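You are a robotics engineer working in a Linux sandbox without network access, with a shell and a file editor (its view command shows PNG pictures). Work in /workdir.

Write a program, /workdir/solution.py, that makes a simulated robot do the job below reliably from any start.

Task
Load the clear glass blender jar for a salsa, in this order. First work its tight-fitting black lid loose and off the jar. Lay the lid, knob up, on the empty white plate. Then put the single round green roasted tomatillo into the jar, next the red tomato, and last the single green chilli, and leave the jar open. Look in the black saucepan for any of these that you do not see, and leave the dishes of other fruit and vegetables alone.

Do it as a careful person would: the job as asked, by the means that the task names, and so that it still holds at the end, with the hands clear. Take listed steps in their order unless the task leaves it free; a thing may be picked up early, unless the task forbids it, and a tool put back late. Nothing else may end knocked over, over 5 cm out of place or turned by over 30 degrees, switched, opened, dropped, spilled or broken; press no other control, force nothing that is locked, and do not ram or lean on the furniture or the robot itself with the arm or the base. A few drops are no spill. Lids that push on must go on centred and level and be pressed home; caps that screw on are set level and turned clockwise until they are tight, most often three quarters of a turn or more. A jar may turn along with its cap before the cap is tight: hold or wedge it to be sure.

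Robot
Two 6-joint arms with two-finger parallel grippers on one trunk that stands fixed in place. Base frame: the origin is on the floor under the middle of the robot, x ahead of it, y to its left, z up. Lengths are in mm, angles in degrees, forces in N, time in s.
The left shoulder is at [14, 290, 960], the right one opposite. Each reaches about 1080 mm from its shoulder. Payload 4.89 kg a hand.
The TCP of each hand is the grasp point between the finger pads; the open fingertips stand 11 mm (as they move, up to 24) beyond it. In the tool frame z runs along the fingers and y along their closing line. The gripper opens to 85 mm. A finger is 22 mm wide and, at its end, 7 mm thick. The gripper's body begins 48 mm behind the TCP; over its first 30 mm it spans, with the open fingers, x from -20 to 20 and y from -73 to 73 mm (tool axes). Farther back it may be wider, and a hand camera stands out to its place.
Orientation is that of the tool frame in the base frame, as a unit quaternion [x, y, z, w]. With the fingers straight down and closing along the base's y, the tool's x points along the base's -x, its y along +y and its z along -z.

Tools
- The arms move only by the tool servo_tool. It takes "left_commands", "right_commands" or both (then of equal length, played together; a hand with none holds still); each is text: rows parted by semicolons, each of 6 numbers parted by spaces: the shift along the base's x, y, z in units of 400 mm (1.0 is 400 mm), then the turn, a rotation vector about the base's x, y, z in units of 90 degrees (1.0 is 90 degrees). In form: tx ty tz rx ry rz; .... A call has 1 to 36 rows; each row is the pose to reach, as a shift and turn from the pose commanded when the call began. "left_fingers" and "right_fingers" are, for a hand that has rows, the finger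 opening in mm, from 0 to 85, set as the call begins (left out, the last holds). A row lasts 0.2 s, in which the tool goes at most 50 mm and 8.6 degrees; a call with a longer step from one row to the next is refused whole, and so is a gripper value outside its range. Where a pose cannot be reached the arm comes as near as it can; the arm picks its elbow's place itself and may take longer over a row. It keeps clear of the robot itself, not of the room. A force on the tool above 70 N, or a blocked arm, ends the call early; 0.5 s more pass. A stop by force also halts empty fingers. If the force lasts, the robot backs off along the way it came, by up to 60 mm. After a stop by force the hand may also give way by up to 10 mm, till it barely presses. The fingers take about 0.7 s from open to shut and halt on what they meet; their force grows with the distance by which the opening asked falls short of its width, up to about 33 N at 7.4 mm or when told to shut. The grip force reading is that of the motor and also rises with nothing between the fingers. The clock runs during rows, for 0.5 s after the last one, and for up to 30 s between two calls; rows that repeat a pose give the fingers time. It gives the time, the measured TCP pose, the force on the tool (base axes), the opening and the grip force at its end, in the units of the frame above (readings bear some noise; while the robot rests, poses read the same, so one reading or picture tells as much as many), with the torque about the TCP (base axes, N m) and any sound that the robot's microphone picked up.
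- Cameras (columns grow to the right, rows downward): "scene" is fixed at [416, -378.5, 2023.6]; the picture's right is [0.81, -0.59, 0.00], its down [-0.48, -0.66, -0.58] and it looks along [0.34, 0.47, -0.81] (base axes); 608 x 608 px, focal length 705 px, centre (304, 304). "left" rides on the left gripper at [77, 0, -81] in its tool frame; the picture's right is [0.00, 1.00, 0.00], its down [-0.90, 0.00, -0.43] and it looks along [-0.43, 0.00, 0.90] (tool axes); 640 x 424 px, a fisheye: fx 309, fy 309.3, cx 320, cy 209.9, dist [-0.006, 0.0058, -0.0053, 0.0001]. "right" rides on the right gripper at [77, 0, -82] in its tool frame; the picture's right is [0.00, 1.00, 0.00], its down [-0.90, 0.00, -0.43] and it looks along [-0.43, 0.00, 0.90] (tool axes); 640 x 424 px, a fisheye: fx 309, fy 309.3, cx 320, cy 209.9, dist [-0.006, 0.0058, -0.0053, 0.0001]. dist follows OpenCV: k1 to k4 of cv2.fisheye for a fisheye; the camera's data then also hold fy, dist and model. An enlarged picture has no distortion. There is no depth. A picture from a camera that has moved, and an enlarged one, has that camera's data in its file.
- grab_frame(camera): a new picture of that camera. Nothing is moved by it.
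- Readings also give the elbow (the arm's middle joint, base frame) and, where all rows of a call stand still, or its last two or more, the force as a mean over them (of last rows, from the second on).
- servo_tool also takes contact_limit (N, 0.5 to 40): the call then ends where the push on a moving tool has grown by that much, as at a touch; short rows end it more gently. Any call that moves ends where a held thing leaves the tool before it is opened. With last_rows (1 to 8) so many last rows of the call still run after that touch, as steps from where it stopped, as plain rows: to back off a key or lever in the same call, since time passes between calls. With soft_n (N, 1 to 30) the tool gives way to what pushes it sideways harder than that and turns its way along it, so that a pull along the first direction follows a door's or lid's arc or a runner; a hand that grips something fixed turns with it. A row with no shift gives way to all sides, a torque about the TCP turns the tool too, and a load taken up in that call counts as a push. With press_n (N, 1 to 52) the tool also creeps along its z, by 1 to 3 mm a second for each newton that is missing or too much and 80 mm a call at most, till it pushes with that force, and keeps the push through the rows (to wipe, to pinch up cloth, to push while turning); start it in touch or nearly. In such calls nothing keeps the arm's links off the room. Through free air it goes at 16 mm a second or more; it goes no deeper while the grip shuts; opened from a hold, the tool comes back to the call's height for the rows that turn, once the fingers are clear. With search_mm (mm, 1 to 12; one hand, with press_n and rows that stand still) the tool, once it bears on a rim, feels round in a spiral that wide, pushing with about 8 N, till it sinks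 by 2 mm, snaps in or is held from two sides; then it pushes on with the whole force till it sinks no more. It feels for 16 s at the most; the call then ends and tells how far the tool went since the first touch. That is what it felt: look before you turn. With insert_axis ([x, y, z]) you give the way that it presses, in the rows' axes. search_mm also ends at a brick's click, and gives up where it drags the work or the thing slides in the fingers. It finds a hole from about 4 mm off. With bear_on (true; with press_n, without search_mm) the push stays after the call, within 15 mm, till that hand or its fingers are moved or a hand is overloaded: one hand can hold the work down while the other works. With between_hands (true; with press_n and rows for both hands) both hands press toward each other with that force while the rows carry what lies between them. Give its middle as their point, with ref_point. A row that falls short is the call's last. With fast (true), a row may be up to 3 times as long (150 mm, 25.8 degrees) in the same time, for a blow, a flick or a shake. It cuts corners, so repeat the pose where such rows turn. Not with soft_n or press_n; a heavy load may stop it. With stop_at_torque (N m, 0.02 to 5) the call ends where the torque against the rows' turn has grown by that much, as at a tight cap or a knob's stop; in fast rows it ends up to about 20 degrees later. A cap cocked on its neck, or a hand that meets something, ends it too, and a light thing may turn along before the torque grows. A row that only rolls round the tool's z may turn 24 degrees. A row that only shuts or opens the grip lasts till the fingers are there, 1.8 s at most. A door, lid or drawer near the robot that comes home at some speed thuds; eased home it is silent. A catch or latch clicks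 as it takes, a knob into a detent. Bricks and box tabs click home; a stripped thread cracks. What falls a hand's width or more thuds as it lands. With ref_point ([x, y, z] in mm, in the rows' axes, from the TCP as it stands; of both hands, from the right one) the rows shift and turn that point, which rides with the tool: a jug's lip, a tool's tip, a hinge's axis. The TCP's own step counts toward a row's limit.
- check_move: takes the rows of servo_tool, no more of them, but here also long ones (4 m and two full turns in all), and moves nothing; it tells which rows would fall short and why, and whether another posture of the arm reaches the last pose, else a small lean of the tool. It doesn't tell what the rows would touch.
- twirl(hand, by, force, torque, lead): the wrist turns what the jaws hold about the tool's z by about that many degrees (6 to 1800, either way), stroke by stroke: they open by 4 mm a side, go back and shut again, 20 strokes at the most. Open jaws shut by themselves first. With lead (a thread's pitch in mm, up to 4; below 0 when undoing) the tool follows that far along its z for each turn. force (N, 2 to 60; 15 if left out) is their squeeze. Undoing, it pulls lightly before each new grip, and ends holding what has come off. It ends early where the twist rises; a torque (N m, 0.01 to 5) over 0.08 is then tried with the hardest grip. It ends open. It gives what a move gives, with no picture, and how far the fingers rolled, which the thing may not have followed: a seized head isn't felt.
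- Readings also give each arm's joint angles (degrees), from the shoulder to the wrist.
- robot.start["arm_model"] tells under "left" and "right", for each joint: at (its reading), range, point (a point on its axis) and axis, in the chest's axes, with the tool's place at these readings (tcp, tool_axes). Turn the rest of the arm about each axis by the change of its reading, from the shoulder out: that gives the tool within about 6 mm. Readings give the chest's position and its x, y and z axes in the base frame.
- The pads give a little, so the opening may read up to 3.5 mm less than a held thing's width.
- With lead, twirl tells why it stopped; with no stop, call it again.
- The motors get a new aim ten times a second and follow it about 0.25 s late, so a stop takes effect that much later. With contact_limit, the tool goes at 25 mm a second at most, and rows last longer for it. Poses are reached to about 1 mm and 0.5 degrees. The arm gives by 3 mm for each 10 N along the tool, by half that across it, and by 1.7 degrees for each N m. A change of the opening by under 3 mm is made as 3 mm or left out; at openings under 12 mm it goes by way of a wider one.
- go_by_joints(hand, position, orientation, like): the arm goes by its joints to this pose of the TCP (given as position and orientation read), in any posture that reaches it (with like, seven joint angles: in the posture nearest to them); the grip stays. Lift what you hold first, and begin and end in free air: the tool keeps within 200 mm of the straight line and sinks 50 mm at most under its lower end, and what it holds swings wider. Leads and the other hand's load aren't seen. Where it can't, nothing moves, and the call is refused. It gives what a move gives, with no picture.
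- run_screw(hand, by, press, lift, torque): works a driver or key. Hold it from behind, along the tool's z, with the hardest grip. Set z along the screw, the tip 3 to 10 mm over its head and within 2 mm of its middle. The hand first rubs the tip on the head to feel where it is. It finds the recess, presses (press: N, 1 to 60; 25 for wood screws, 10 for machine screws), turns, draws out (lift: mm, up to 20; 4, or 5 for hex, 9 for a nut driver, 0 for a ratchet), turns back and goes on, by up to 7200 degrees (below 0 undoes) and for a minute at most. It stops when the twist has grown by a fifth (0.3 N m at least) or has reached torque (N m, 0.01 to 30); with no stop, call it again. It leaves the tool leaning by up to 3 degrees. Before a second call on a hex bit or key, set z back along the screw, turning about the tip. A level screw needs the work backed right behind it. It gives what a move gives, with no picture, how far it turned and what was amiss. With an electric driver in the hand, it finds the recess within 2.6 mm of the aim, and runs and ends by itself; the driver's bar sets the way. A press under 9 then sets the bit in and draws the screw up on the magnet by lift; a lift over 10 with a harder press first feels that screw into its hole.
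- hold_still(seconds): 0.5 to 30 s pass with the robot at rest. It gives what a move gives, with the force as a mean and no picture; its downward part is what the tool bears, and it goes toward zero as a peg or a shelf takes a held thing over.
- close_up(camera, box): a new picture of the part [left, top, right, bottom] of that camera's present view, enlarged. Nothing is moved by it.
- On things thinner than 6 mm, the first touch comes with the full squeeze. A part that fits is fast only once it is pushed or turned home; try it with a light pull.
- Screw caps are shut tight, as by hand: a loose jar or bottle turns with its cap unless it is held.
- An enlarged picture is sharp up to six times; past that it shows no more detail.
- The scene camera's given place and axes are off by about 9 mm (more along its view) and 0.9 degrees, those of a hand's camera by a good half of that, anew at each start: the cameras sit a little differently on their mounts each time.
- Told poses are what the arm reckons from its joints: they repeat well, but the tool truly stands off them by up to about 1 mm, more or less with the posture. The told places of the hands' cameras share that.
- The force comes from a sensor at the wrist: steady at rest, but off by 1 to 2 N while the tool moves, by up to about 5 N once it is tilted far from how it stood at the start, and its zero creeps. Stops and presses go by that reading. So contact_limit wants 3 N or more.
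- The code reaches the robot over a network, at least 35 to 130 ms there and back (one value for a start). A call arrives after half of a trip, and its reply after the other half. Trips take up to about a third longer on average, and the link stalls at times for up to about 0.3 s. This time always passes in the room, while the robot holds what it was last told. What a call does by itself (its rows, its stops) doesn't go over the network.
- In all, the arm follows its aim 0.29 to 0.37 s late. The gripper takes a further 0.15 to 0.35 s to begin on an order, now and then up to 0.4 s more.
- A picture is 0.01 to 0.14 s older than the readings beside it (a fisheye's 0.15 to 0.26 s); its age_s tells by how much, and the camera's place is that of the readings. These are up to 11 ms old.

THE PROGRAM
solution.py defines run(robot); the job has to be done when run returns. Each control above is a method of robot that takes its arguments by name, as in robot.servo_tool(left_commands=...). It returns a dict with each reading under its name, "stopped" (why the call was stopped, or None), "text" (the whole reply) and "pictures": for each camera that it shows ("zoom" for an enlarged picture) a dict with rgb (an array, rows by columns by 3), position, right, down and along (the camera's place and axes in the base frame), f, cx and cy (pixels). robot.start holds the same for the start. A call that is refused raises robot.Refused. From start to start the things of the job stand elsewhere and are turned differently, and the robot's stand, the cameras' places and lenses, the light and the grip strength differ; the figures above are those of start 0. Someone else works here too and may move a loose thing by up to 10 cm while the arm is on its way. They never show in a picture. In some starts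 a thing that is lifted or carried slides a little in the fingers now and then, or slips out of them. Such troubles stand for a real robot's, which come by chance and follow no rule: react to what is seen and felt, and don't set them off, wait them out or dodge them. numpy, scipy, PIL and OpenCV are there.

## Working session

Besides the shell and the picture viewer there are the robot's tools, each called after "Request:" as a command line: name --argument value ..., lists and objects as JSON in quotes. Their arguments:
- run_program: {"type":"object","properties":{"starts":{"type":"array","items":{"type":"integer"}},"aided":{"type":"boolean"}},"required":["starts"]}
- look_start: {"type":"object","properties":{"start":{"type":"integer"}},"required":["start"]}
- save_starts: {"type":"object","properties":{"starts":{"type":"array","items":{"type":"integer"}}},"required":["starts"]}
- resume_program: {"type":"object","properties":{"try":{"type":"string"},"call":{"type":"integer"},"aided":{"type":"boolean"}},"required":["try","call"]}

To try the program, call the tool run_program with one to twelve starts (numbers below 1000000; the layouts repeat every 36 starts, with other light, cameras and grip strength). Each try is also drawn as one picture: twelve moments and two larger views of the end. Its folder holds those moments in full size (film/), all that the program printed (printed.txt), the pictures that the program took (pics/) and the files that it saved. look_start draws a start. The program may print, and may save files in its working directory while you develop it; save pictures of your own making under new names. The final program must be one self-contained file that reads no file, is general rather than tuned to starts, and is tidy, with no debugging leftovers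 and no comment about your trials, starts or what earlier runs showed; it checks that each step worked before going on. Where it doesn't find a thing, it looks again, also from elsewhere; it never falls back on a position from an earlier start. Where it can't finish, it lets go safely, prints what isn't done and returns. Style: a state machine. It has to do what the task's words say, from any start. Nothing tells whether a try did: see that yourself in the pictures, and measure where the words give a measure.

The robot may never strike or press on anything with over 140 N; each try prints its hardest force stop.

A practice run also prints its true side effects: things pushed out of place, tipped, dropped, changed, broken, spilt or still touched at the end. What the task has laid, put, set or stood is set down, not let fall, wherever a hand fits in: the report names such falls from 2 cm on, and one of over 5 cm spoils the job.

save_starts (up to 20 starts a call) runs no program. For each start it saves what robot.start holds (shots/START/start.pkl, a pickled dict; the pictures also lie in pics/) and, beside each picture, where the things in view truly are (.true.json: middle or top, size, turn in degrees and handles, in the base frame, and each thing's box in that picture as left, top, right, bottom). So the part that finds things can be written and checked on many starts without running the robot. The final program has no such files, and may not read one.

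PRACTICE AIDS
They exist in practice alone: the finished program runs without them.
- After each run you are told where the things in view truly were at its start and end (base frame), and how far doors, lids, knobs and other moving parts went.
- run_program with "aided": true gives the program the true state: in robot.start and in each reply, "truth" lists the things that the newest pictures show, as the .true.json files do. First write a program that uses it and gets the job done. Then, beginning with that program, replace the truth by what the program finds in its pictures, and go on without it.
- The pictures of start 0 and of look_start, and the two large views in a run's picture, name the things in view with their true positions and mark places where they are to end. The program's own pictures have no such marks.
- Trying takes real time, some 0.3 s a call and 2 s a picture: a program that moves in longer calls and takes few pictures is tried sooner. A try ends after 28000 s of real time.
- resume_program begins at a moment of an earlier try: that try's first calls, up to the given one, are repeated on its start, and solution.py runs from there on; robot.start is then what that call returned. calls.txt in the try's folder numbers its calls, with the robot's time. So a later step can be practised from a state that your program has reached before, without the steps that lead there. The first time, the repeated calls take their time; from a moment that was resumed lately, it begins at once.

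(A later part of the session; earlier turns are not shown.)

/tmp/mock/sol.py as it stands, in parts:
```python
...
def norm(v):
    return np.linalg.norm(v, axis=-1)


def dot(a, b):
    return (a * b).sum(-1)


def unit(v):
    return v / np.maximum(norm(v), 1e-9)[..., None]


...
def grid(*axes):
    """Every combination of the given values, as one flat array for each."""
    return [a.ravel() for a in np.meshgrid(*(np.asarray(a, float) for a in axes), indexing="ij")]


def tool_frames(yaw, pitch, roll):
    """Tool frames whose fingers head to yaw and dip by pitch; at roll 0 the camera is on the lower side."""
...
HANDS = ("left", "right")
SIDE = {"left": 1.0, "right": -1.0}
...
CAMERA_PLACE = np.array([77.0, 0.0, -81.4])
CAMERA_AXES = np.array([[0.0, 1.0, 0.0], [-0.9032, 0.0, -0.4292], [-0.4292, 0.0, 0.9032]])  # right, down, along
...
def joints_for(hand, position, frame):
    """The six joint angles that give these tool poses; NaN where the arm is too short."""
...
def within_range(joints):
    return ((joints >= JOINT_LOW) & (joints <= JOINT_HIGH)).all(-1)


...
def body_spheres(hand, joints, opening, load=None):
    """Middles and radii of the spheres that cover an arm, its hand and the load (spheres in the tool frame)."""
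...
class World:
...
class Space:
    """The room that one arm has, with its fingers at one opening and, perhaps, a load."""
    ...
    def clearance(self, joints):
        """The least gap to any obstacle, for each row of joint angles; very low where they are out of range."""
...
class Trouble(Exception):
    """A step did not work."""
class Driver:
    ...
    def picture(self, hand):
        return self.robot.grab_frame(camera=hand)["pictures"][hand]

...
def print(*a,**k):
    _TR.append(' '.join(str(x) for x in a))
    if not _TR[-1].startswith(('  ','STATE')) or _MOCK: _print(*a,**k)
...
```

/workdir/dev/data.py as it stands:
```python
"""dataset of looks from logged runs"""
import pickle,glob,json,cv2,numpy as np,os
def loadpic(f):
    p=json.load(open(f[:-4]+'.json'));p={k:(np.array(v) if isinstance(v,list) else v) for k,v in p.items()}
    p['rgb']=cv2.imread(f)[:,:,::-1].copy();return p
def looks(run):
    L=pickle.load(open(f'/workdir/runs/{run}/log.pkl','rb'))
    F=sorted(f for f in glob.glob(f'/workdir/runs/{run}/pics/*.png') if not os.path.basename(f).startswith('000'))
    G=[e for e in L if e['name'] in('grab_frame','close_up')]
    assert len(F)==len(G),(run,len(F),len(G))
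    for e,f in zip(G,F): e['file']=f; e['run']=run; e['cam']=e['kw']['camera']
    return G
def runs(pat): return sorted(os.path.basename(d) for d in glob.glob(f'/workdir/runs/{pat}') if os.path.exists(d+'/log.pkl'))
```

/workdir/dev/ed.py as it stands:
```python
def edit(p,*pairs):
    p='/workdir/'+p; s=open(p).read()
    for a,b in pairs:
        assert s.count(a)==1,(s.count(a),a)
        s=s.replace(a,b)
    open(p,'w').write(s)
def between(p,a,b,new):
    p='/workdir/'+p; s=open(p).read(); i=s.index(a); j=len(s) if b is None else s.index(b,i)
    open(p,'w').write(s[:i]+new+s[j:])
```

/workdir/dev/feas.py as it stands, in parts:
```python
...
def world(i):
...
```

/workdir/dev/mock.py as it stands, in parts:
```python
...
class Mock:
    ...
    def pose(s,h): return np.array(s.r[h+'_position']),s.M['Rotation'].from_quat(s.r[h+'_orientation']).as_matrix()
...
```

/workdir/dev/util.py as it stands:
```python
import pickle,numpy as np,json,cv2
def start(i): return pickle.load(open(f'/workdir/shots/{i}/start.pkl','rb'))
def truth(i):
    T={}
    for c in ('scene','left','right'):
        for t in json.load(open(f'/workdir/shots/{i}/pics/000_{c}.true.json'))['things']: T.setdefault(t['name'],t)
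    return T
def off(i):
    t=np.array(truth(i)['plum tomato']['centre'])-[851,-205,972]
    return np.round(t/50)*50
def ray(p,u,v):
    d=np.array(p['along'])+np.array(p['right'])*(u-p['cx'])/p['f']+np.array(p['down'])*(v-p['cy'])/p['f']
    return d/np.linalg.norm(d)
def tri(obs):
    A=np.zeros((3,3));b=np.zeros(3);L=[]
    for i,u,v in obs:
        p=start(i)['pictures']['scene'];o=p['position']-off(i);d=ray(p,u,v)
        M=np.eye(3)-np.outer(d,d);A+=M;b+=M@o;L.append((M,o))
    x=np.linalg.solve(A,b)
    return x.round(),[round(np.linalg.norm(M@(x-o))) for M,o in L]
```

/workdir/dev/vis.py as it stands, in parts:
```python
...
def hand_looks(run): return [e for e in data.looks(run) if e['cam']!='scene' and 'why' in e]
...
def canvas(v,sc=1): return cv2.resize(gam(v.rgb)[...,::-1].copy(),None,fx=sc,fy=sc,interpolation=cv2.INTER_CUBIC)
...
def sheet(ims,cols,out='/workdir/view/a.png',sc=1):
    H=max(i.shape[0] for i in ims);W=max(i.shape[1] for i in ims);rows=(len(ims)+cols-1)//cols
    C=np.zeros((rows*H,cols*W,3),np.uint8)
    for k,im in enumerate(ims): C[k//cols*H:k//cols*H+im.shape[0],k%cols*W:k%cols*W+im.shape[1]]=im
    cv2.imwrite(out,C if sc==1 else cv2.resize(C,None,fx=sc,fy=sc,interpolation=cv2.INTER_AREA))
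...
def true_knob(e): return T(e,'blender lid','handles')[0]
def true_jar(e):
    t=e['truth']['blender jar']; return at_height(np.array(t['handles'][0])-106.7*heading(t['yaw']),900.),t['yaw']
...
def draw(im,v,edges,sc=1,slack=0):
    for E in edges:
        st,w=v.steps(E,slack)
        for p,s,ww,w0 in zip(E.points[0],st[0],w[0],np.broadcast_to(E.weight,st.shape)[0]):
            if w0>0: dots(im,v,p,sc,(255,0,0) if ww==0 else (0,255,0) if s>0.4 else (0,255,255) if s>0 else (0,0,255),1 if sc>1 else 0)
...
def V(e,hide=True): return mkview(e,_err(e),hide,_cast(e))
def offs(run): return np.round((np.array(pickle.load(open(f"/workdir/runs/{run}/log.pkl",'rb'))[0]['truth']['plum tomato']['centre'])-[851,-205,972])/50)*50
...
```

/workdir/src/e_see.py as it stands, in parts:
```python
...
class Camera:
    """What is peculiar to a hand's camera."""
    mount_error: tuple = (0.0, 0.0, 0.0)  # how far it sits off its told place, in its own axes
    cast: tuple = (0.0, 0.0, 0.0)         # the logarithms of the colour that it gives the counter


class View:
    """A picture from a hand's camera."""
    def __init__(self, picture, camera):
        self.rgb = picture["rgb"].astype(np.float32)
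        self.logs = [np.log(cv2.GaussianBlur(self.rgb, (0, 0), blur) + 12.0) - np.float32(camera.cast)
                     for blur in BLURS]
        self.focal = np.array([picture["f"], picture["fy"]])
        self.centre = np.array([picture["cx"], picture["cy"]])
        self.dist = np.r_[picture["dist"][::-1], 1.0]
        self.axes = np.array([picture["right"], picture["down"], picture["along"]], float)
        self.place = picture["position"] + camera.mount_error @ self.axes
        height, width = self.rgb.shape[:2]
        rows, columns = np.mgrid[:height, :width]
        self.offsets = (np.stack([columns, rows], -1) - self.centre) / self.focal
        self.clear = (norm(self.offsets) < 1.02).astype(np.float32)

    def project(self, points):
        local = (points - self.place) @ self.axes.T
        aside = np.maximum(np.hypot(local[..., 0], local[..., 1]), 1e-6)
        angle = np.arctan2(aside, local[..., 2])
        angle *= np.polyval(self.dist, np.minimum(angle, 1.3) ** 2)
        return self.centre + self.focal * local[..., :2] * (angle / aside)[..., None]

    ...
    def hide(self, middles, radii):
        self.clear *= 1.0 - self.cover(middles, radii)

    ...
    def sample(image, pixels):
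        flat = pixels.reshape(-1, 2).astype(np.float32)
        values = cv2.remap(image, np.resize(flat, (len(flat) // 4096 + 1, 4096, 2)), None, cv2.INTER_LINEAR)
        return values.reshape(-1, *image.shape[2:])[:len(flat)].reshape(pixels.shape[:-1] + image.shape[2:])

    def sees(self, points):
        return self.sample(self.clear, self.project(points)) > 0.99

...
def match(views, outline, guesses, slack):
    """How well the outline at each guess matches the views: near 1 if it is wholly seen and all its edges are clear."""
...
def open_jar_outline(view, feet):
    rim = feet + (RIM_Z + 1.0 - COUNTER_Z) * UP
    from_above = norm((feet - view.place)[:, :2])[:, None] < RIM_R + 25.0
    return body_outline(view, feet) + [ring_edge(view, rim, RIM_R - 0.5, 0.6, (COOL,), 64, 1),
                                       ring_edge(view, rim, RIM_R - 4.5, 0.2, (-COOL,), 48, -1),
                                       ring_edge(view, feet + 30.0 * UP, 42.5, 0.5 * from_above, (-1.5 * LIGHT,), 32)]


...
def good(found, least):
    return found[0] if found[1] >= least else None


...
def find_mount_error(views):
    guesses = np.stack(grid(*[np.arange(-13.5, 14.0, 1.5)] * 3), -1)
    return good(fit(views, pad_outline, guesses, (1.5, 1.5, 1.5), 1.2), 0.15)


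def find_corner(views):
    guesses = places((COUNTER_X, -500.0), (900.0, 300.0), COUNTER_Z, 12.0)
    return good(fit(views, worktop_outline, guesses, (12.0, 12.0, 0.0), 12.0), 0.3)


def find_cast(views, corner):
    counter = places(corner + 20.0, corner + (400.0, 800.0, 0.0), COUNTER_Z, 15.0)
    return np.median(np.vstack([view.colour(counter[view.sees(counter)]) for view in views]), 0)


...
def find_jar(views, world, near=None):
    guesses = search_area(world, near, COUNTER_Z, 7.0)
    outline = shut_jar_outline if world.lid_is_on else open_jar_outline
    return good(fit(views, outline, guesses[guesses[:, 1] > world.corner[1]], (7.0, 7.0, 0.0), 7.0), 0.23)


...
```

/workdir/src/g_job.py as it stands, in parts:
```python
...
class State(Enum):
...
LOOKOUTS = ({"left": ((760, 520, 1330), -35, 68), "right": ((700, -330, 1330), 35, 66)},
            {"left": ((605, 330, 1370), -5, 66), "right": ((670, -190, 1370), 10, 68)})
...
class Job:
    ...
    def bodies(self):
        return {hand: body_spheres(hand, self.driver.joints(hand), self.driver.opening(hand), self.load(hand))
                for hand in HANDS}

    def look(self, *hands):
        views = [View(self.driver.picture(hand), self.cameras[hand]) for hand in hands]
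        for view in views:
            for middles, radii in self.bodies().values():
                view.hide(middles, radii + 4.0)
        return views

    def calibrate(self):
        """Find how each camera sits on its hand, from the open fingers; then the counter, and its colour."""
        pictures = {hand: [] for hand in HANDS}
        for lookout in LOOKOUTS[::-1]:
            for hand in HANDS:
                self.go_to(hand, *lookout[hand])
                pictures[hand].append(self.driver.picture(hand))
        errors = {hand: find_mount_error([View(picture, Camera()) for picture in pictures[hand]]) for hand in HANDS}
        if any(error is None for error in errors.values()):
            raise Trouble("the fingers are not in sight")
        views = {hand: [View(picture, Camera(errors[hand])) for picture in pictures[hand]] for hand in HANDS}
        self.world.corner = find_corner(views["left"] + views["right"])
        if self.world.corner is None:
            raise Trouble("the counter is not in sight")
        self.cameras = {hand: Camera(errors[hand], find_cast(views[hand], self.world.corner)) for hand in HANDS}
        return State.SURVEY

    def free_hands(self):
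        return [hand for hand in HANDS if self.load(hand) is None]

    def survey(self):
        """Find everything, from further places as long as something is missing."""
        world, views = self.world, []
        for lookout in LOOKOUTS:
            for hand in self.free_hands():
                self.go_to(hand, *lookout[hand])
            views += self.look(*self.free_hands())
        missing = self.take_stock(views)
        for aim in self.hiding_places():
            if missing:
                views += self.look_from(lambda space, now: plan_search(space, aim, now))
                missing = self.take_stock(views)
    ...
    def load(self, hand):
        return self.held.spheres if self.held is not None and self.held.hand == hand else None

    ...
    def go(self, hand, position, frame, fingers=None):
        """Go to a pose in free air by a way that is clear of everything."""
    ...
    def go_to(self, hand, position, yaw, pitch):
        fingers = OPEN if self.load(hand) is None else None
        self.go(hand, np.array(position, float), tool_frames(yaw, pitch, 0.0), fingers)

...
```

```bash
cd /workdir && cat dev/replay.py dev/replay.sh; cat dev/vis.py; sed -n '/STATE lay_lid/,/STATE pick/p' runs/026_start70/trace.txt | cut -c1-200; grep mount runs/026_start70/trace.txt
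```

```text
"""replay.py pattern part names: vision on the logged pictures; prints err(true/false score)"""
exec(open('/workdir/dev/vis.py').read())
_fit=fit; AWAY=[None]
def fit(views, outline, guesses, spacing, slack, keep=6):
    if AWAY[0] is not None and len(guesses): guesses=guesses[norm((guesses[:,:3]-AWAY[0])[:,:2])>45]
    return _fit(views, outline, guesses, spacing, slack, keep)
want=sys.argv[3].split(','); OUT=[]
def both(name,why,e,f,truth):
    if name not in want: return
    AWAY[0]=None; x=f(); a=SC[-1]; AWAY[0]=truth; f(); b=SC[-1]; AWAY[0]=None
    x=x.middle if isinstance(x,Item) else x
    OUT.append((name,why,e['run'],os.path.basename(e['file']),999 if x is None else norm((x-truth)[:2]),a,b))
rng=np.random.default_rng(0)
for run in data.runs(sys.argv[1])[int(sys.argv[2])::2]:
    G=hand_looks(run); o=offs(run); groups=[]
    for e in G:
        g=groups[-1] if groups else None
        if g and g[-1]['why']==e['why'] and (e['why']=='survey' and len(g)<4 or e['why'] in('measure_jar','measure_handle','measure') and e['cam']=='right' and e['n']==g[-1]['n']+1): g.append(e)
        else: groups.append([e])
    for g in groups:
        e=g[-1]; why=e['why'] if e['why']!='look_from' else e['state']+'1'; vs=[V(x) for x in g]; j,hy=true_jar(e)
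        w=World(jar=j,handle=hy,knob=true_knob(e),corner=o+[648,-35,900],pan=o+[850.5,-241,947],plate=at_height(T(e,'enamel plate'),900),clutter=e['world']['clutter'])
        d=np.r_[rng.uniform(-60,60,2),0]; S=why=='survey'
        if S and not w.clutter: w.clutter=find_clutter(vs,w)
        if S: both('corner',why,e,lambda:find_corner([V(x,False) for x in g]),w.corner); both('pan',why,e,lambda:find_pan(vs,w),w.pan)
        if S or why=='measure': both('plate',why,e,lambda:find_plate(vs,w,None if S else w.plate+d),w.plate)
        if S and not e['held'] or why=='measure_knob': both('knob',why+str(int(w.lid_is_on)),e,lambda:find_knob(vs,w,None if S else w.knob+d),w.knob)
        if S and not w.lid_is_on or why in('measure_jar','measure_handle','peek1'): both('jar',why+str(len(vs)),e,lambda:find_jar(vs,w,j+d),j)
        for k in RECIPE:
            c=T(e,NAMES[k]); inj=norm((c-j)[:2])<60 and c[2]<1000
            if why=='peek1' and 'in' in want and norm((vs[0].place-j)[:2])<80:
                spots = np.vstack([places_about(at_height(w.jar, z), 42.0, 4.0) for z in (COLLAR_Z + 20.0, CONTENTS_Z - 15.0)]); spots = spots[norm(spots[:, :2] - w.jar[:2]) < 42.0]
                s=colour_share(k,vs[0],spots).max(); OUT.append(('in',k.name+str(int(inj)),run,os.path.basename(e['file']),0,s,s))
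            if inj or e['held'] and e['held'][1]==k.name: continue
            if S: both(k.name,why,e,lambda:find_item(k,vs,w),c)
            elif why=='measure_item' and k.name in e['items'] and min(e['items'],key=lambda n:norm(e['items'][n][0]-pose_of(e)[0]))==k.name: both(k.name,why,e,lambda:find_item(k,vs,w,c+d),c)
pickle.dump(OUT,open(f'/tmp/replay{sys.argv[2]}.pkl','wb'))
#!/bin/bash
cd /workdir; (python dev/replay.py "$1" 0 $2 & python dev/replay.py "$1" 1 $2; wait)
python - <<'P'
import pickle,numpy as np
R=sum((pickle.load(open(f'/tmp/replay{i}.pkl','rb')) for i in (0,1)),[])
for k in sorted({r[:2] for r in R}):
    r=[x for x in R if x[:2]==k]; e,a,b=np.array([x[4:] for x in r]).T; i=np.argmin(a-b); j=np.argmax(e)
    print('%-9s %-16s n%3d err %.0f/%.0f/%.0f true %.2f/%.2f false %.2f/%.2f margin %.2f'%(*k,len(r),*np.percentile(e,[50,90,100]),a.min(),np.median(a),np.median(b),b.max(),(a-b).min()),r[i][2][:3]+'_'+r[i][2][9:],r[i][3][:5],'| worst',r[j][2][:3]+'_'+r[j][2][9:],r[j][3][:5])
P
import sys,glob,pickle; sys.path.insert(0,'/workdir/dev')
import data
exec(compile(''.join(open(f).read() for f in sorted(glob.glob('/workdir/src/[a-e]_*.py'))),'/tmp/vis_src.py','exec'))
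open('/tmp/vis_src.py','w').write(''.join(open(f).read() for f in sorted(glob.glob('/workdir/src/[a-e]_*.py'))))
def pose_of(e):
    r=e['readings'];h=e['cam']
    return np.array(r[h+'_position'],float),Rotation.from_quat(r[h+'_orientation']).as_matrix(),r[h+'_opening']
def hand_looks(run): return [e for e in data.looks(run) if e['cam']!='scene' and 'why' in e]
def gam(im,g=0.55): return (255*(im/255.)**g).astype(np.uint8)
def canvas(v,sc=1): return cv2.resize(gam(v.rgb)[...,::-1].copy(),None,fx=sc,fy=sc,interpolation=cv2.INTER_CUBIC)
def dots(im,v,P,sc=1,col=(0,255,0),r=0):
    for u in (v.project(np.asarray(P,float).reshape(-1,3))+0.5)*sc-0.5:
        if np.isfinite(u).all() and abs(u).max()<1e4: cv2.circle(im,(int(round(u[0])),int(round(u[1]))),r,col,-1)
def sheet(ims,cols,out='/workdir/view/a.png',sc=1):
    H=max(i.shape[0] for i in ims);W=max(i.shape[1] for i in ims);rows=(len(ims)+cols-1)//cols
    C=np.zeros((rows*H,cols*W,3),np.uint8)
    for k,im in enumerate(ims): C[k//cols*H:k//cols*H+im.shape[0],k%cols*W:k%cols*W+im.shape[1]]=im
    cv2.imwrite(out,C if sc==1 else cv2.resize(C,None,fx=sc,fy=sc,interpolation=cv2.INTER_AREA))
def label(im,t): cv2.putText(im,str(t),(4,14),0,0.45,(0,255,255),1); return im
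def T(e,n,k='centre'):
    t=e['truth'].get(n); return None if t is None else np.array(t[k],float)
def true_knob(e): return T(e,'blender lid','handles')[0]
def true_jar(e):
    t=e['truth']['blender jar']; return at_height(np.array(t['handles'][0])-106.7*heading(t['yaw']),900.),t['yaw']
def bodies_of(e):
    r=e['readings']; return [body_spheres(h,np.array(r[h+'_joint angles'])[[0,1,3,4,5,6]],r[h+'_opening'],e['load'][h]) for h in HANDS]
def mkview(e,err=np.zeros(3),hide=True,cast=(0,0,0)):
    v=View(data.loadpic(e['file']),Camera(err,cast))
    if hide:
        for m,r in bodies_of(e): v.hide(m,r+4)
    return v
def draw(im,v,edges,sc=1,slack=0):
    for E in edges:
        st,w=v.steps(E,slack)
        for p,s,ww,w0 in zip(E.points[0],st[0],w[0],np.broadcast_to(E.weight,st.shape)[0]):
            if w0>0: dots(im,v,p,sc,(255,0,0) if ww==0 else (0,255,0) if s>0.4 else (0,255,255) if s>0 else (0,0,255),1 if sc>1 else 0)
import os
_CAL=pickle.load(open('/tmp/cal.pkl','rb')) if os.path.exists('/tmp/cal.pkl') else {}
def cal(run,h):
    if (run,h) not in _CAL:
        vs=[View(data.loadpic(f'/workdir/runs/{run}/pics/000_{h}.png'),np.zeros(3))]+[mkview(e,hide=False) for e in hand_looks(run) if e['cam']==h][:1]
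        _CAL[run,h]=find_mount_error(vs)[0]; pickle.dump(_CAL,open('/tmp/cal.pkl','wb'))
    return _CAL[run,h]
def _err(e): return e['errors'][e['cam']] if 'errors' in e else cal(e['run'],e['cam'])
_CA={}
def _cast(e):
    if 'casts' in e: return e['casts'][e['cam']]
    k=e['run'],e['cam']
    if k not in _CA: _CA[k]=find_cast([mkview(g,_err(g),False) for g in hand_looks(e['run'])[:4] if g['cam']==e['cam']],offs(e['run'])+[648,-35,900])
    return _CA[k]
def V(e,hide=True): return mkview(e,_err(e),hide,_cast(e))
def offs(run): return np.round((np.array(pickle.load(open(f"/workdir/runs/{run}/log.pkl",'rb'))[0]['truth']['plum tomato']['centre'])-[851,-205,972])/50)*50
def ortho(v,x0,x1,y0,y1,z,sc,off=np.zeros(3),step=50):
    X,Y=np.meshgrid(np.arange(x1,x0,-1/sc),np.arange(y1,y0,-1/sc),indexing='ij')
    im=gam(v.sample(v.rgb,v.project(np.stack([X,Y,X*0+z],-1)+off)).clip(0,255))[...,::-1].copy()
    for x in range(x0,x1,step):
        r=min(int((x1-x)*sc),im.shape[0]-1); im[r,::4]=(0,255,255); cv2.putText(im,str(x),(1,r-2),0,0.35,(0,255,255))
    for y in range(y0,y1,step):
        c=min(int((y1-y)*sc),im.shape[1]-1); im[::4,c]=(0,255,255); cv2.putText(im,str(y),(c+1,10),0,0.35,(0,255,255))
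    return im
_good=good; SC=[]
def good(found,least):
    SC.append(found[1]); return _good(found,least)
def err(a,b,n=2): return '   --    ' if a is None else ' '.join('%4.0f'%x for x in (a-b)[:n])
NAMES={TOMATILLO:'roasted tomatillo',TOMATO:'plum tomato',CHILLI:'jalapeno chilli'}
STATE lay_lid t=92
  #47 95.3 l rows14  [802.7, 434.3, 1016.3] F [0.5, -0.9, -1.7] op 39.7 21.8   | lid [807, 430, 988] y-97 t0
  #48 101.7 r rows27 {'right_fingers': 85.0} [619.9, -20.2, 1369.7] F [0.5, -0.3, 0.6] op 85.1 0.0  
  #49 grab_frame left
  #50 grab_frame right
  SEE find_plate  [810. 419. 900.]  0.43 err 15 BIG
  #51 103.1 l rows2  [806.6, 424.0, 1015.7] F [-0.1, -0.8, -2.1] op 39.7 22.0   | lid [812, 419, 987] y-97 t0
  #52 104.2 r rows2 {'right_fingers': 85.0} [620.0, -20.2, 1369.7] F [0.9, -0.2, 0.5] op 85.1 0.0  
  #53 grab_frame left
  #54 grab_frame right
  SEE find_plate  [810.  419.6 900. ]  0.4 err 14 BIG
  #55 106.0 l rows4  [806.0, 424.9, 973.1] F [0.6, -0.8, -2.7] op 39.7 21.8   | lid [811, 420, 944] y-97 t0
  #56 107.9 l rows10 {'contact_limit': 3.5} [807.5, 425.1, 963.8] F [0.4, -0.4, -2.0] op 39.7 21.6 in row 6 (left hand): the force on the tool changed by as much as w  | lid [813, 420, 935] y-97 t3
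  #57 109.4 l rows7 {'contact_limit': 3.5} [807.5, 425.2, 960.3] F [0.4, -0.1, -0.5] op 39.7 21.8 in row 4 (left hand): the force on the tool changed by as much as w  | lid [813, 420, 932] y-97 t4
  #58 110.8 l rows1 {'left_fingers': 69.7} [807.5, 425.2, 960.3] F [0.1, -0.5, -1.1] op 70.4 0.1   | lid [807, 433, 927] y-96 t0
  #59 112.5 l rows5  [786.5, 449.3, 1058.9] F [0.6, -0.7, -2.1] op 70.4 0.0  
  #60 grab_frame left
  SEE find_knob  [804.9 433.9 945. ]  0.76 err 2
STATE turn_back t=112
  #61 116.6 r rows13 {'right_fingers': 85.0} [500.1, -449.9, 1340.1] F [0.9, 0.1, 0.8] op 85.1 0.2  
  #62 120.4 l rows13 {'left_fingers': 36.0} [813.6, 96.1, 1178.0] F [0.4, -1.1, -0.4] op 36.5 0.1  
  #63 grab_frame left
  #64 grab_frame right
  SEE find_jar  [880.4  50.6 900. ]  0.33 err 18 BIG
  #65 122.7 l rows3 {'left_fingers': 36.0} [813.3, 85.8, 1178.8] F [-0.2, -1.3, 0.1] op 36.5 0.0  
  #66 grab_frame left
  #67 grab_frame right
  SEE find_jar  [880.7  51.3 900. ]  0.36 err 17 BIG
  #68 126.0 l rows3 {'contact_limit': 6.0} [811.8, 66.0, 1134.2] F [-0.2, -0.9, 0.4] op 36.5 0.1  
  #69 127.5 l rows1 {'left_fingers': 0.0} [812.4, 66.6, 1135.2] F [1.7, -1.1, 1.9] op 8.3 22.2   | jar [879, 30, 1019] y-100 t2
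  #70 132.4 l rows21  [869.3, -18.5, 1134.7] F [-1.0, -2.1, 0.4] op 8.3 21.6   | jar [906, 47, 1017] y-7 t0
  #71 133.7 l rows1 {'left_fingers': 36.0} [870.1, -18.0, 1133.3] F [0.4, 0.1, -3.3] op 35.8 0.0  
  #72 135.2 l rows4  [849.9, -19.5, 1179.4] F [0.1, -0.2, -3.5] op 35.8 0.0  
  #73 grab_frame left
  #74 grab_frame right
  SEE find_jar  [880.6  46.8 900. ]  0.49 err 3
STATE pick t=135
  SEE find_mount_error  [-0.3  2.2  0.7]  0.7 
  SEE find_mount_error  [ 0.2  1.9 -1.7]  0.72 
```

```bash
cd /workdir && cat > dev/w1.py <<'E'
exec(open('/workdir/dev/vis.py').read())
run=sys.argv[1]; ns=[int(a) for a in sys.argv[2:]]
G=[e for e in hand_looks(run) if e['n'] in ns]; vs=[V(e) for e in G]; e=G[0]; j,hy=true_jar(e); o=offs(run)
w=World(jar=j,handle=hy,knob=true_knob(e),corner=o+[648,-35,900])
x=find_jar(vs,w,j); print('both',x-j,SC[-1], 'true score',match(vs,open_jar_outline,j[None],1.75))
ims=[]
for v in vs:
    y=find_jar([v],w,j); print('one',None if y is None else y-j,SC[-1],v.place)
    for p in (j,x):
        im=canvas(v); draw(im,v,open_jar_outline(v,p[None]),1,1.75); ims.append(im)
sheet(ims,2)
E
python dev/w1.py 026_start70 63 64
```

```text
both [ -6.25 -16.82   0.  ] 0.32894245206285794 true score [0.167451]
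one None 0.20280117166495107 [ 821.624006   204.3793045 1196.993417 ]
one [ -9.33 -19.41   0.  ] 0.4859636494656049 [ 422.9675125 -527.051641  1371.193537 ]
```

View /workdir/view/a.png

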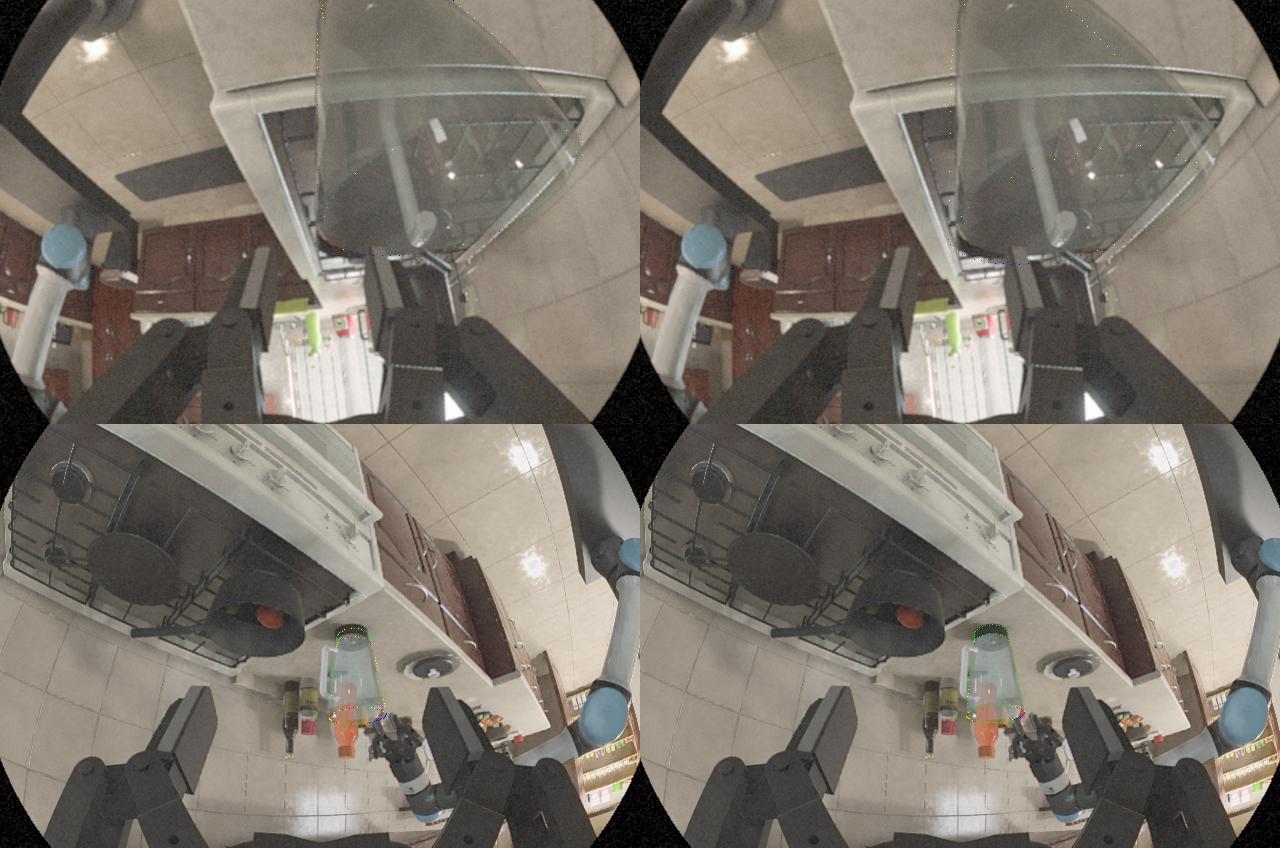

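```bash
cd /workdir && for r in 015_start30 016_start30 020_start62; do echo == $r; grep -B4 -A6 "left the fingers" runs/$r/trace.txt | cut -c1-260; done; ls runs/020_start62
```

```text
== 015_start30
== 016_start30
  #80 170.3 l rows1 {'left_fingers': 20.299999999999997} [978.9, 89.2, 924.7] F [-0.9, -2.2, -3.2] op 24.7 11.7  
  #81 172.1 l rows5  [965.1, 164.7, 970.3] F [-1.1, -2.6, -3.7] op 24.7 11.5   | chilli [969, 155, 956] y-80 t6
STATE deliver t=172
  #82 176.3 l rows18  [849.0, 84.3, 1258.5] F [-0.1, -1.3, -2.4] op 18.2 0.0 in row 11 (left hand): the held thing left the tool; the commanded  thud, thud | chilli [859, 60, 911] y-167 t13
Could not put it into the jar: the load has left the fingers.
STATE recover t=176
STATE survey t=176
  #83 181.1 l rows20 {'left_fingers': 85.0} [630.0, 330.3, 1369.8] F [0.2, 0.3, -2.0] op 85.1 0.0   | chilli [863, 52, 912] y-171 t54
  #84 184.0 r rows10 {'right_fingers': 85.0} [689.8, -190.2, 1369.7] F [-1.3, -0.6, 1.4] op 84.7 0.0  
  #85 grab_frame left
  #86 grab_frame right
== 020_start62
  #123 237.7 l rows1 {'left_fingers': 23.299999999999997} [1027.2, 488.3, 931.6] F [-0.4, -2.2, 1.6] op 25.5 5.6  
  #124 239.3 l rows5  [995.1, 440.2, 1000.7] F [0.5, -2.1, 0.5] op 25.5 5.0   | chilli [1003, 438, 980] y-93 t6
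STATE deliver t=239
  #125 242.0 l rows13  [928.7, 315.4, 1200.9] F [0.0, -1.7, 1.3] op 22.8 0.0 in row 7 (left hand): the held thing left the tool; the commanded p thud | chilli [1074, 396, 910] y25 t166
Could not put it into the jar: the load has left the fingers.
STATE recover t=242
STATE peek t=242
  #126 244.5 l rows8 {'left_fingers': 85.0} [943.5, 123.4, 1192.9] F [-0.5, -0.9, 0.7] op 85.1 0.0  
  #127 grab_frame left
  SEE find_jar  [943.6 124.1 900. ]  0.54 err 1
  SEE is_in_jar chilli False  
calls.txt
film
film.png
log.pkl
pics
printed.txt
solution.py
trace.txtgrep: runs/015_start30/trace.txt: No such file or directory
```

```bash
cd /workdir && cat > dev/dist.py <<'E'
"""moves of things that no hand was near"""
import pickle,glob,numpy as np,sys
for d in sorted(sum((glob.glob('/workdir/runs/'+a) for a in sys.argv[1:]),[])):
    try: L=pickle.load(open(d+'/log.pkl','rb'))
    except Exception: continue
    st={}; s=None
    for l in open(d+'/trace.txt'):
        if l.startswith('STATE'): s=l.split()[1]
        elif l.startswith('  #'): st[int(l.split()[0][1:])]=s
    out=[]; pos={}
    for a,b in zip(L,L[1:]):
        for h in ('left','right'):
            if h+'_position' in a['r']: pos[h]=np.array(a['r'][h+'_position'])
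        p0=dict(pos)
        for h in ('left','right'):
            if h+'_position' in b['r']: pos[h]=np.array(b['r'][h+'_position'])
        for n,t in b['truth'].items():
            o=a['truth'].get(n)
            if o and 'centre' in t and n!='blender lid' and n!='lid':
                c0,c1=np.array(o['centre']),np.array(t['centre'])
                near=min(np.linalg.norm(p[h]-c) for p in (p0,pos) for h in pos for c in (c0,c1))
                if np.linalg.norm(c1-c0)>6 and near>(190 if 'jar' in n else 60) and not (st.get(b['n']) in('deliver','peek') and 'jar' not in n and c1[2]<1000 and c0[2]<1000): out.append('%s #%d %s %s near %d'%(n.split()[-1],b['n'],st.get(b['n']),np.round(c1-c0).astype(int),near))
    if out: print(d.split('/')[-1],' | '.join(out))
E
python dev/dist.py '01[5-9]*' '020*' '026*' | cut -c1-300
```

```text
Traceback (most recent call last):
  File "/workdir/dev/dist.py", line 7, in <module>
    for l in open(d+'/trace.txt'):
             ~~~~^^^^^^^^^^^^^^^^
FileNotFoundError: [Errno 2] No such file or directory: '/workdir/runs/015_start0/trace.txt'
```

```bash
cd /workdir && python dev/dist.py '01[6-9]*' '020*' '026*' | cut -c1-300; sed -n '/#125/,$p' runs/020_start62/trace.txt | cut -c1-200 | head -50; cat runs/020_start62/calls.txt | sed -n 120,127p | cut -c1-300
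```

```text
016_start0 rotor #40 lay_lid [78 35  0] near 255
016_start13 tomatillo #99 turn_back [17 34 -1] near 206 | tomato #99 turn_back [-33 -18  -1] near 194 | chilli #99 turn_back [47 -9  0] near 197
016_start17 rotor #12 slide_jar [ -1 -69   6] near 249 | rotor #13 slide_jar [ 0  0 -8] near 241 | rotor #36 slide_jar [ 1 71  5] near 249 | rotor #37 slide_jar [ 0  0 -8] near 241 | tomatillo #126 turn_back [15 35 -1] near 203 | tomato #126 turn_back [-39  -8   0] near 192 | chilli #126 turn_back [
016_start20 tomatillo #91 turn_back [ 12 -16   0] near 204 | tomato #91 turn_back [-21  -1   0] near 190 | chilli #91 turn_back [24 13  0] near 206
016_start3 rotor #12 slide_jar [-52 -49   8] near 250 | rotor #13 slide_jar [ 0  1 -9] near 241 | rotor #37 slide_jar [51 48  6] near 250 | rotor #38 slide_jar [-1  0 -8] near 242
016_start30 chilli #83 survey [ 4 -8  1] near 348
016_start4 chilli #91 turn_back [3 6 0] near 216 | tomatillo #92 turn_back [-25 -32   0] near 204 | tomato #92 turn_back [22  8  0] near 187 | chilli #92 turn_back [-21  20   0] near 207
018_start39 rotor #22 slide_jar [-52 -49   7] near 250 | rotor #23 slide_jar [ 1  0 -9] near 241 | rotor #48 slide_jar [50 49  5] near 249 | rotor #49 slide_jar [ 0  0 -8] near 241
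018_start40 rotor #59 turn_back [3 6 1] near 215 | rotor #60 turn_back [-10   1  -1] near 214 | jar #64 pick [ 48 -36   0] near 194
018_start42 rotor #78 turn_back [  2 -10   2] near 223 | rotor #79 turn_back [ 8 -7 -1] near 219
018_start47 rotor #24 slide_jar [ -1 -71   7] near 250 | rotor #25 slide_jar [ 0  0 -9] near 241 | rotor #51 slide_jar [-1 70  8] near 251 | rotor #52 slide_jar [ 0  0 -9] near 241 | rotor #62 pull_lid [6 3 0] near 149
019_start49 rotor #66 turn_back [9 3 0] near 216 | rotor #67 turn_back [21  8  0] near 264 | jar #68 turn_back [22  8  1] near 197 | rotor #68 turn_back [18  6  3] near 269 | jar #69 pick [23  8 -1] near 209 | rotor #70 pick [26 10 -3] near 392
019_start53 rotor #23 slide_jar [ -3 -71   7] near 249 | rotor #24 slide_jar [ 1  0 -9] near 241 | rotor #49 slide_jar [-1 70  7] near 248 | rotor #50 slide_jar [ 0  1 -9] near 239
019_start66 rotor #62 turn_back [ 4 -5 -1] near 214
020_start51 rotor #53 turn_back [67 -4  0] near 270
020_start52 rotor #57 turn_back [-1  7  1] near 224
020_start57 rotor #42 lay_lid [56 -4  0] near 255
020_start58 rotor #23 slide_jar [  0 -69   6] near 250 | rotor #24 slide_jar [ 1  0 -8] near 242 | rotor #47 slide_jar [-2 70  6] near 249 | rotor #48 slide_jar [ 1  0 -8] near 241
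026_start63 rotor #24 slide_jar [-50 -49   8] near 250 | rotor #25 slide_jar [ 0  0 -9] near 241 | rotor #46 slide_jar [50 50  6] near 250 | rotor #47 slide_jar [ 0  0 -8] near 242
026_start64 rotor #67 turn_back [-4 -5 -1] near 215
026_start68 rotor #56 turn_back [ 4 -9  0] near 214
026_start70 rotor #69 turn_back [  0 -13   2] near 217 | rotor #70 turn_back [-4 -5 -2] near 218
026_start93 rotor #59 turn_back [2 6 1] near 215 | rotor #60 turn_back [-6 -1 -1] near 215
026_start94 rotor #22 slide_jar [-50 -50   5] near 249 | rotor #23 slide_jar [ 1  0 -8] near 242 | rotor #45 slide_jar [45 48  6] near 248 | rotor #46 slide_jar [ 0  0 -9] near 239 | rotor #67 lay_lid [ 16 -50   0] near 249
  #125 242.0 l rows13  [928.7, 315.4, 1200.9] F [0.0, -1.7, 1.3] op 22.8 0.0 in row 7 (left hand): the held thing left the tool; the commanded p thud | chilli [1074, 396, 910] y25 t166
Could not put it into the jar: the load has left the fingers.
STATE recover t=242
STATE peek t=242
  #126 244.5 l rows8 {'left_fingers': 85.0} [943.5, 123.4, 1192.9] F [-0.5, -0.9, 0.7] op 85.1 0.0  
  #127 grab_frame left
  SEE find_jar  [943.6 124.1 900. ]  0.54 err 1
  SEE is_in_jar chilli False  
STATE survey t=244
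  #128 249.8 l rows22 {'left_fingers': 85.0} [760.5, 520.6, 1329.8] F [0.2, 0.8, -0.1] op 85.1 0.2  
  #129 252.1 r rows8 {'right_fingers': 85.0} [699.9, -329.8, 1330.2] F [-0.7, 0.6, 0.2] op 85.1 0.1  
  #130 grab_frame left
  #131 grab_frame right
  #132 254.6 l rows8 {'left_fingers': 85.0} [605.1, 329.5, 1370.2] F [0.3, 0.1, 0.5] op 85.1 0.1  
  #133 256.6 r rows7 {'right_fingers': 85.0} [670.3, -190.5, 1370.1] F [-0.5, 0.5, -0.8] op 85.1 0.0  
  #134 grab_frame left
  #135 grab_frame right
  SEE find_pan  [ 898.6 -245.9  947. ]  0.77 err 5
  SEE find_plate  [863.4 640.1 900. ]  0.53 err 3
  SEE find_knob  [863.1 637.  945. ]  0.54 err 5
  SEE find_jar  [940.4 117.  900. ]  0.49 err 7
  SEE find_handle  52.1  0.63 err 1
  SEE find_item chilli [1063.2  394.6  912. ] yaw 36 0.65 err 11
STATE pick t=257
  #136 261.6 r rows11 {'right_fingers': 85.0} [500.0, -449.6, 1339.9] F [-0.6, 1.3, 0.1] op 85.1 0.0  
  #137 266.2 l rows18 {'left_fingers': 56.0} [1006.1, 352.7, 991.7] F [-0.1, -2.2, 1.5] op 56.2 0.0  
  #138 grab_frame left
  SEE find_item chilli [1066.3  393.   912. ] yaw 25 0.67 err 8
  #139 267.4 l rows2  [1016.3, 357.6, 981.4] F [-0.3, -2.3, 1.5] op 56.2 0.1  
  #140 271.3 l rows4 {'contact_limit': 6.0} [1061.0, 389.0, 927.8] F [0.0, -2.0, 1.9] op 56.2 0.1  
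  #141 272.5 l rows1 {'left_fingers': 32.3} [1061.0, 388.9, 928.0] F [0.0, -2.2, 2.1] op 32.3 0.1  
  #142 273.9 l rows1 {'left_fingers': 29.299999999999997} [1061.0, 388.9, 927.9] F [-0.2, -2.0, 2.0] op 29.3 0.0  
  #143 275.4 l rows1 {'left_fingers': 26.299999999999997} [1060.9, 388.9, 928.0] F [-0.3, -2.0, 1.9] op 26.2 0.3  
  #144 276.9 l rows1 {'left_fingers': 23.299999999999997} [1060.9, 388.9, 928.0] F [-0.2, -2.3, 1.9] op 25.5 4.3  
  #145 278.1 l rows1 {'left_fingers': 20.299999999999997} [1060.9, 388.9, 927.9] F [-0.3, -2.2, 1.9] op 25.5 10.4  
  #146 279.7 l rows5  [1009.0, 351.1, 991.6] F [0.7, -1.8, 1.3] op 25.5 10.3   | chilli [1023, 358, 973] y25 t166
STATE deliver t=280
  #147 284.3 l rows15  [933.8, 115.3, 1197.9] F [-0.1, -1.2, 1.3] op 25.5 10.9   | chilli [949, 116, 1180] y0 t166
  #148 grab_frame left
  #149 grab_frame right
  SEE find_jar  [942.5 120.4 900. ]  0.54 err 3
  #150 285.8 l rows2  [935.8, 119.0, 1189.5] F [-0.1, -1.5, 1.3] op 25.5 10.3   | chilli [951, 119, 1171] y0 t166
  #151 288.6 l rows3 {'contact_limit': 6.0} [936.0, 119.4, 1140.8] F [-0.5, -1.4, 1.7] op 25.5 10.8   | chilli [951, 119, 1122] y0 t165
  #152 289.8 l rows1 {'left_fingers': 39.5} [936.0, 119.4, 1140.9] F [-0.2, -1.4, 2.0] op 39.1 0.0  thud | tomato [926, 135, 951] y43 t109 chilli [959, 93, 948] y32 t91
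  #153 291.2 l rows4  [935.6, 119.1, 1197.3] F [-0.2, -1.3, 0.8] op 39.5 0.0  
STATE peek t=291
  #154 292.4 r rows2 {'right_fingers': 85.0} [500.0, -449.7, 1339.9] F [-0.3, 1.3, 0.8] op 85.1 0.1  
  #155 297.7 l rows22 {'left_fingers': 85.0} [943.5, 119.1, 1193.0] F [-0.9, 1.1, 0.5] op 84.7 0.1  
  #156 grab_frame left
  SEE find_jar  [945.4 123.3 900. ]  0.48 err 2
120 233.5 s servo_tool
121 234.9 s servo_tool
122 236.4 s servo_tool
123 237.7 s servo_tool
124 239.3 s servo_tool
125 242.0 s servo_tool
126 244.5 s servo_tool
127 244.6 s grab_frame
```

```bash
cd /workdir && cp -r src src_bak_026 && python - <<'E'
exec(open('dev/ed.py').read())
edit('src/e_see.py',
("""    mount_error: tuple = (0.0, 0.0, 0.0)  # how far it sits off its told place, in its own axes
""","""    mount_error: tuple = (0.0, 0.0, 0.0)  # how far it sits off its told place, in its own axes
    aim_error: tuple = (0.0, 0.0)         # how many pixels off the picture's middle its told line of sight lies
"""),
("""np.array([picture["cx"], picture["cy"]])""","""np.array([picture["cx"], picture["cy"]]) + camera.aim_error"""),
("""def find_corner(views):""","""def find_aim_error(views):
    \"\"\"For two views from one place, rolled against each other: the shift of both pictures that makes them agree.\"\"\"
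    rays = np.stack(grid(*[np.linspace(-0.6, 0.6, 70)] * 2, [1.0]), -1) @ views[0].axes
    points = views[0].place + 600.0 * unit(rays)
    points = points[views[0].sees(points) & views[1].sees(points)]
    guesses = np.stack(grid(*[np.arange(-12.0, 12.1, 0.5)] * 2), -1)
    details = (np.tanh(10.0 * (view.logs[1] - view.logs[2]).mean(-1)) for view in views)
    a, b = (unit(view.sample(d, view.project(points) + guesses[:, None])) for view, d in zip(views, details))
    return good((guesses[np.argmax(dot(a, b))], dot(a, b).max()), 0.4)


def find_corner(views):"""))
between('src/g_job.py','    def calibrate(self):','    def free_hands(self):','''    def calibrate(self):
        """Find how each camera sits on its hand; then the counter, and the colour that each camera gives it."""
        pictures = {hand: [] for hand in HANDS}
        for lookout in LOOKOUTS[::-1]:
            for hand in HANDS:
                self.go_to(hand, *lookout[hand])
                pictures[hand].append(self.driver.picture(hand))
        cameras = {hand: self.measure_camera(hand, pictures[hand]) for hand in HANDS}
        views = {hand: [View(picture, cameras[hand]) for picture in pictures[hand]] for hand in HANDS}
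        self.world.corner = find_corner(views["left"] + views["right"])
        if self.world.corner is None:
            raise Trouble("the counter is not in sight")
        self.cameras = {hand: replace(cameras[hand], cast=find_cast(views[hand], self.world.corner)) for hand in HANDS}
        return State.SURVEY

    def measure_camera(self, hand, pictures):
        """Its place shows in how it sees the open fingers, and its aim when it is rolled about its line of sight."""
        def placed(camera):
            mount_error = find_mount_error([View(picture, camera) for picture in pictures])
            if mount_error is None:
                raise Trouble("the fingers are not in sight")
            return replace(camera, mount_error=mount_error)

        camera = placed(Camera())
        first, (position, frame) = self.view(hand, camera), self.driver.pose(hand)
        roll = Rotation.from_rotvec(90.0 * SIDE[hand] * first.axes[2], degrees=True).as_matrix()
        self.go(hand, first.place + roll @ (position - first.place), roll @ frame)
        aim_error = find_aim_error([first, self.view(hand, camera)])
        return camera if aim_error is None else placed(Camera(aim_error=aim_error))

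''')
edit('src/g_job.py',
("""    def look(self, *hands):
        views = [View(self.driver.picture(hand), self.cameras[hand]) for hand in hands]
        for view in views:
            for middles, radii in self.bodies().values():
                view.hide(middles, radii + 4.0)
        return views
""","""    def view(self, hand, camera):
        view = View(self.driver.picture(hand), camera)
        for middles, radii in self.bodies().values():
            view.hide(middles, radii + 4.0)
        return view

    def look(self, *hands):
        return [self.view(hand, self.cameras[hand]) for hand in hands]
"""))
E
grep -n "def between" -A8 dev/ed.py; grep -n "calibrate\|Camera\|find_mount" dev/mock.py dev/hook_truth.py; cat > /tmp/t.py <<'E'
import glob
exec(''.join(open(f).read() for f in sorted(glob.glob('/workdir/src/[a-g]_*.py'))))
for hand in HANDS:
    p,y,pi=LOOKOUTS[0][hand]; p=np.array(p,float); F=tool_frames(y,pi,0.)
    c=p+F@CAMERA_PLACE; ax=F@CAMERA_AXES[2]
    for s in (0,90,-90):
        R=Rotation.from_rotvec(s*ax,degrees=True).as_matrix(); j=joints_for(hand,c+R@(p-c),R@F)
        m,r=body_spheres(hand,j,85.)
        print(hand,s,np.round(j),within_range(j),np.round(c+R@(p-c)),Space(World(),hand,85.).clearance(j[None]),(m[:,2]-r)[m[:,0]>550].min())
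E
python /tmp/t.py
```

```text
7:def between(p,a,b,new):
8-    p='/workdir/'+p; s=open(p).read(); i=s.index(a); j=len(s) if b is None else s.index(b,i)
9-    open(p,'w').write(s[:i]+new+s[j:])
dev/hook_truth.py:14:def find_mount_error(views): return np.zeros(3)
left 0 [-26.  27.  33.  71.  71. -59.] True [ 760.  520. 1330.] [109.84940795] 1316.4234035401128
left 90 [ -27.    0.   91.  139.   67. -131.] True [ 721.  505. 1305.] [153.8101552] 1260.0769358976618
left -90 [-38.  36.  26.  43.  40.  -3.] True [ 761.  562. 1305.] [109.78780257] 1260.0769358976618
right 0 [-10.  11.  57.  86.  73. -43.] True [ 700. -330. 1330.] [162.76318186] 1316.2849098405632
right 90 [-26.  11.  68.  74.  36.  14.] True [ 701. -371. 1304.] [163.10126889] 1258.4707445574568
right -90 [  -6.   -8.  100.  146.   83. -115.] True [ 662. -315. 1304.] [202.02611649] 1258.4707445574568
```

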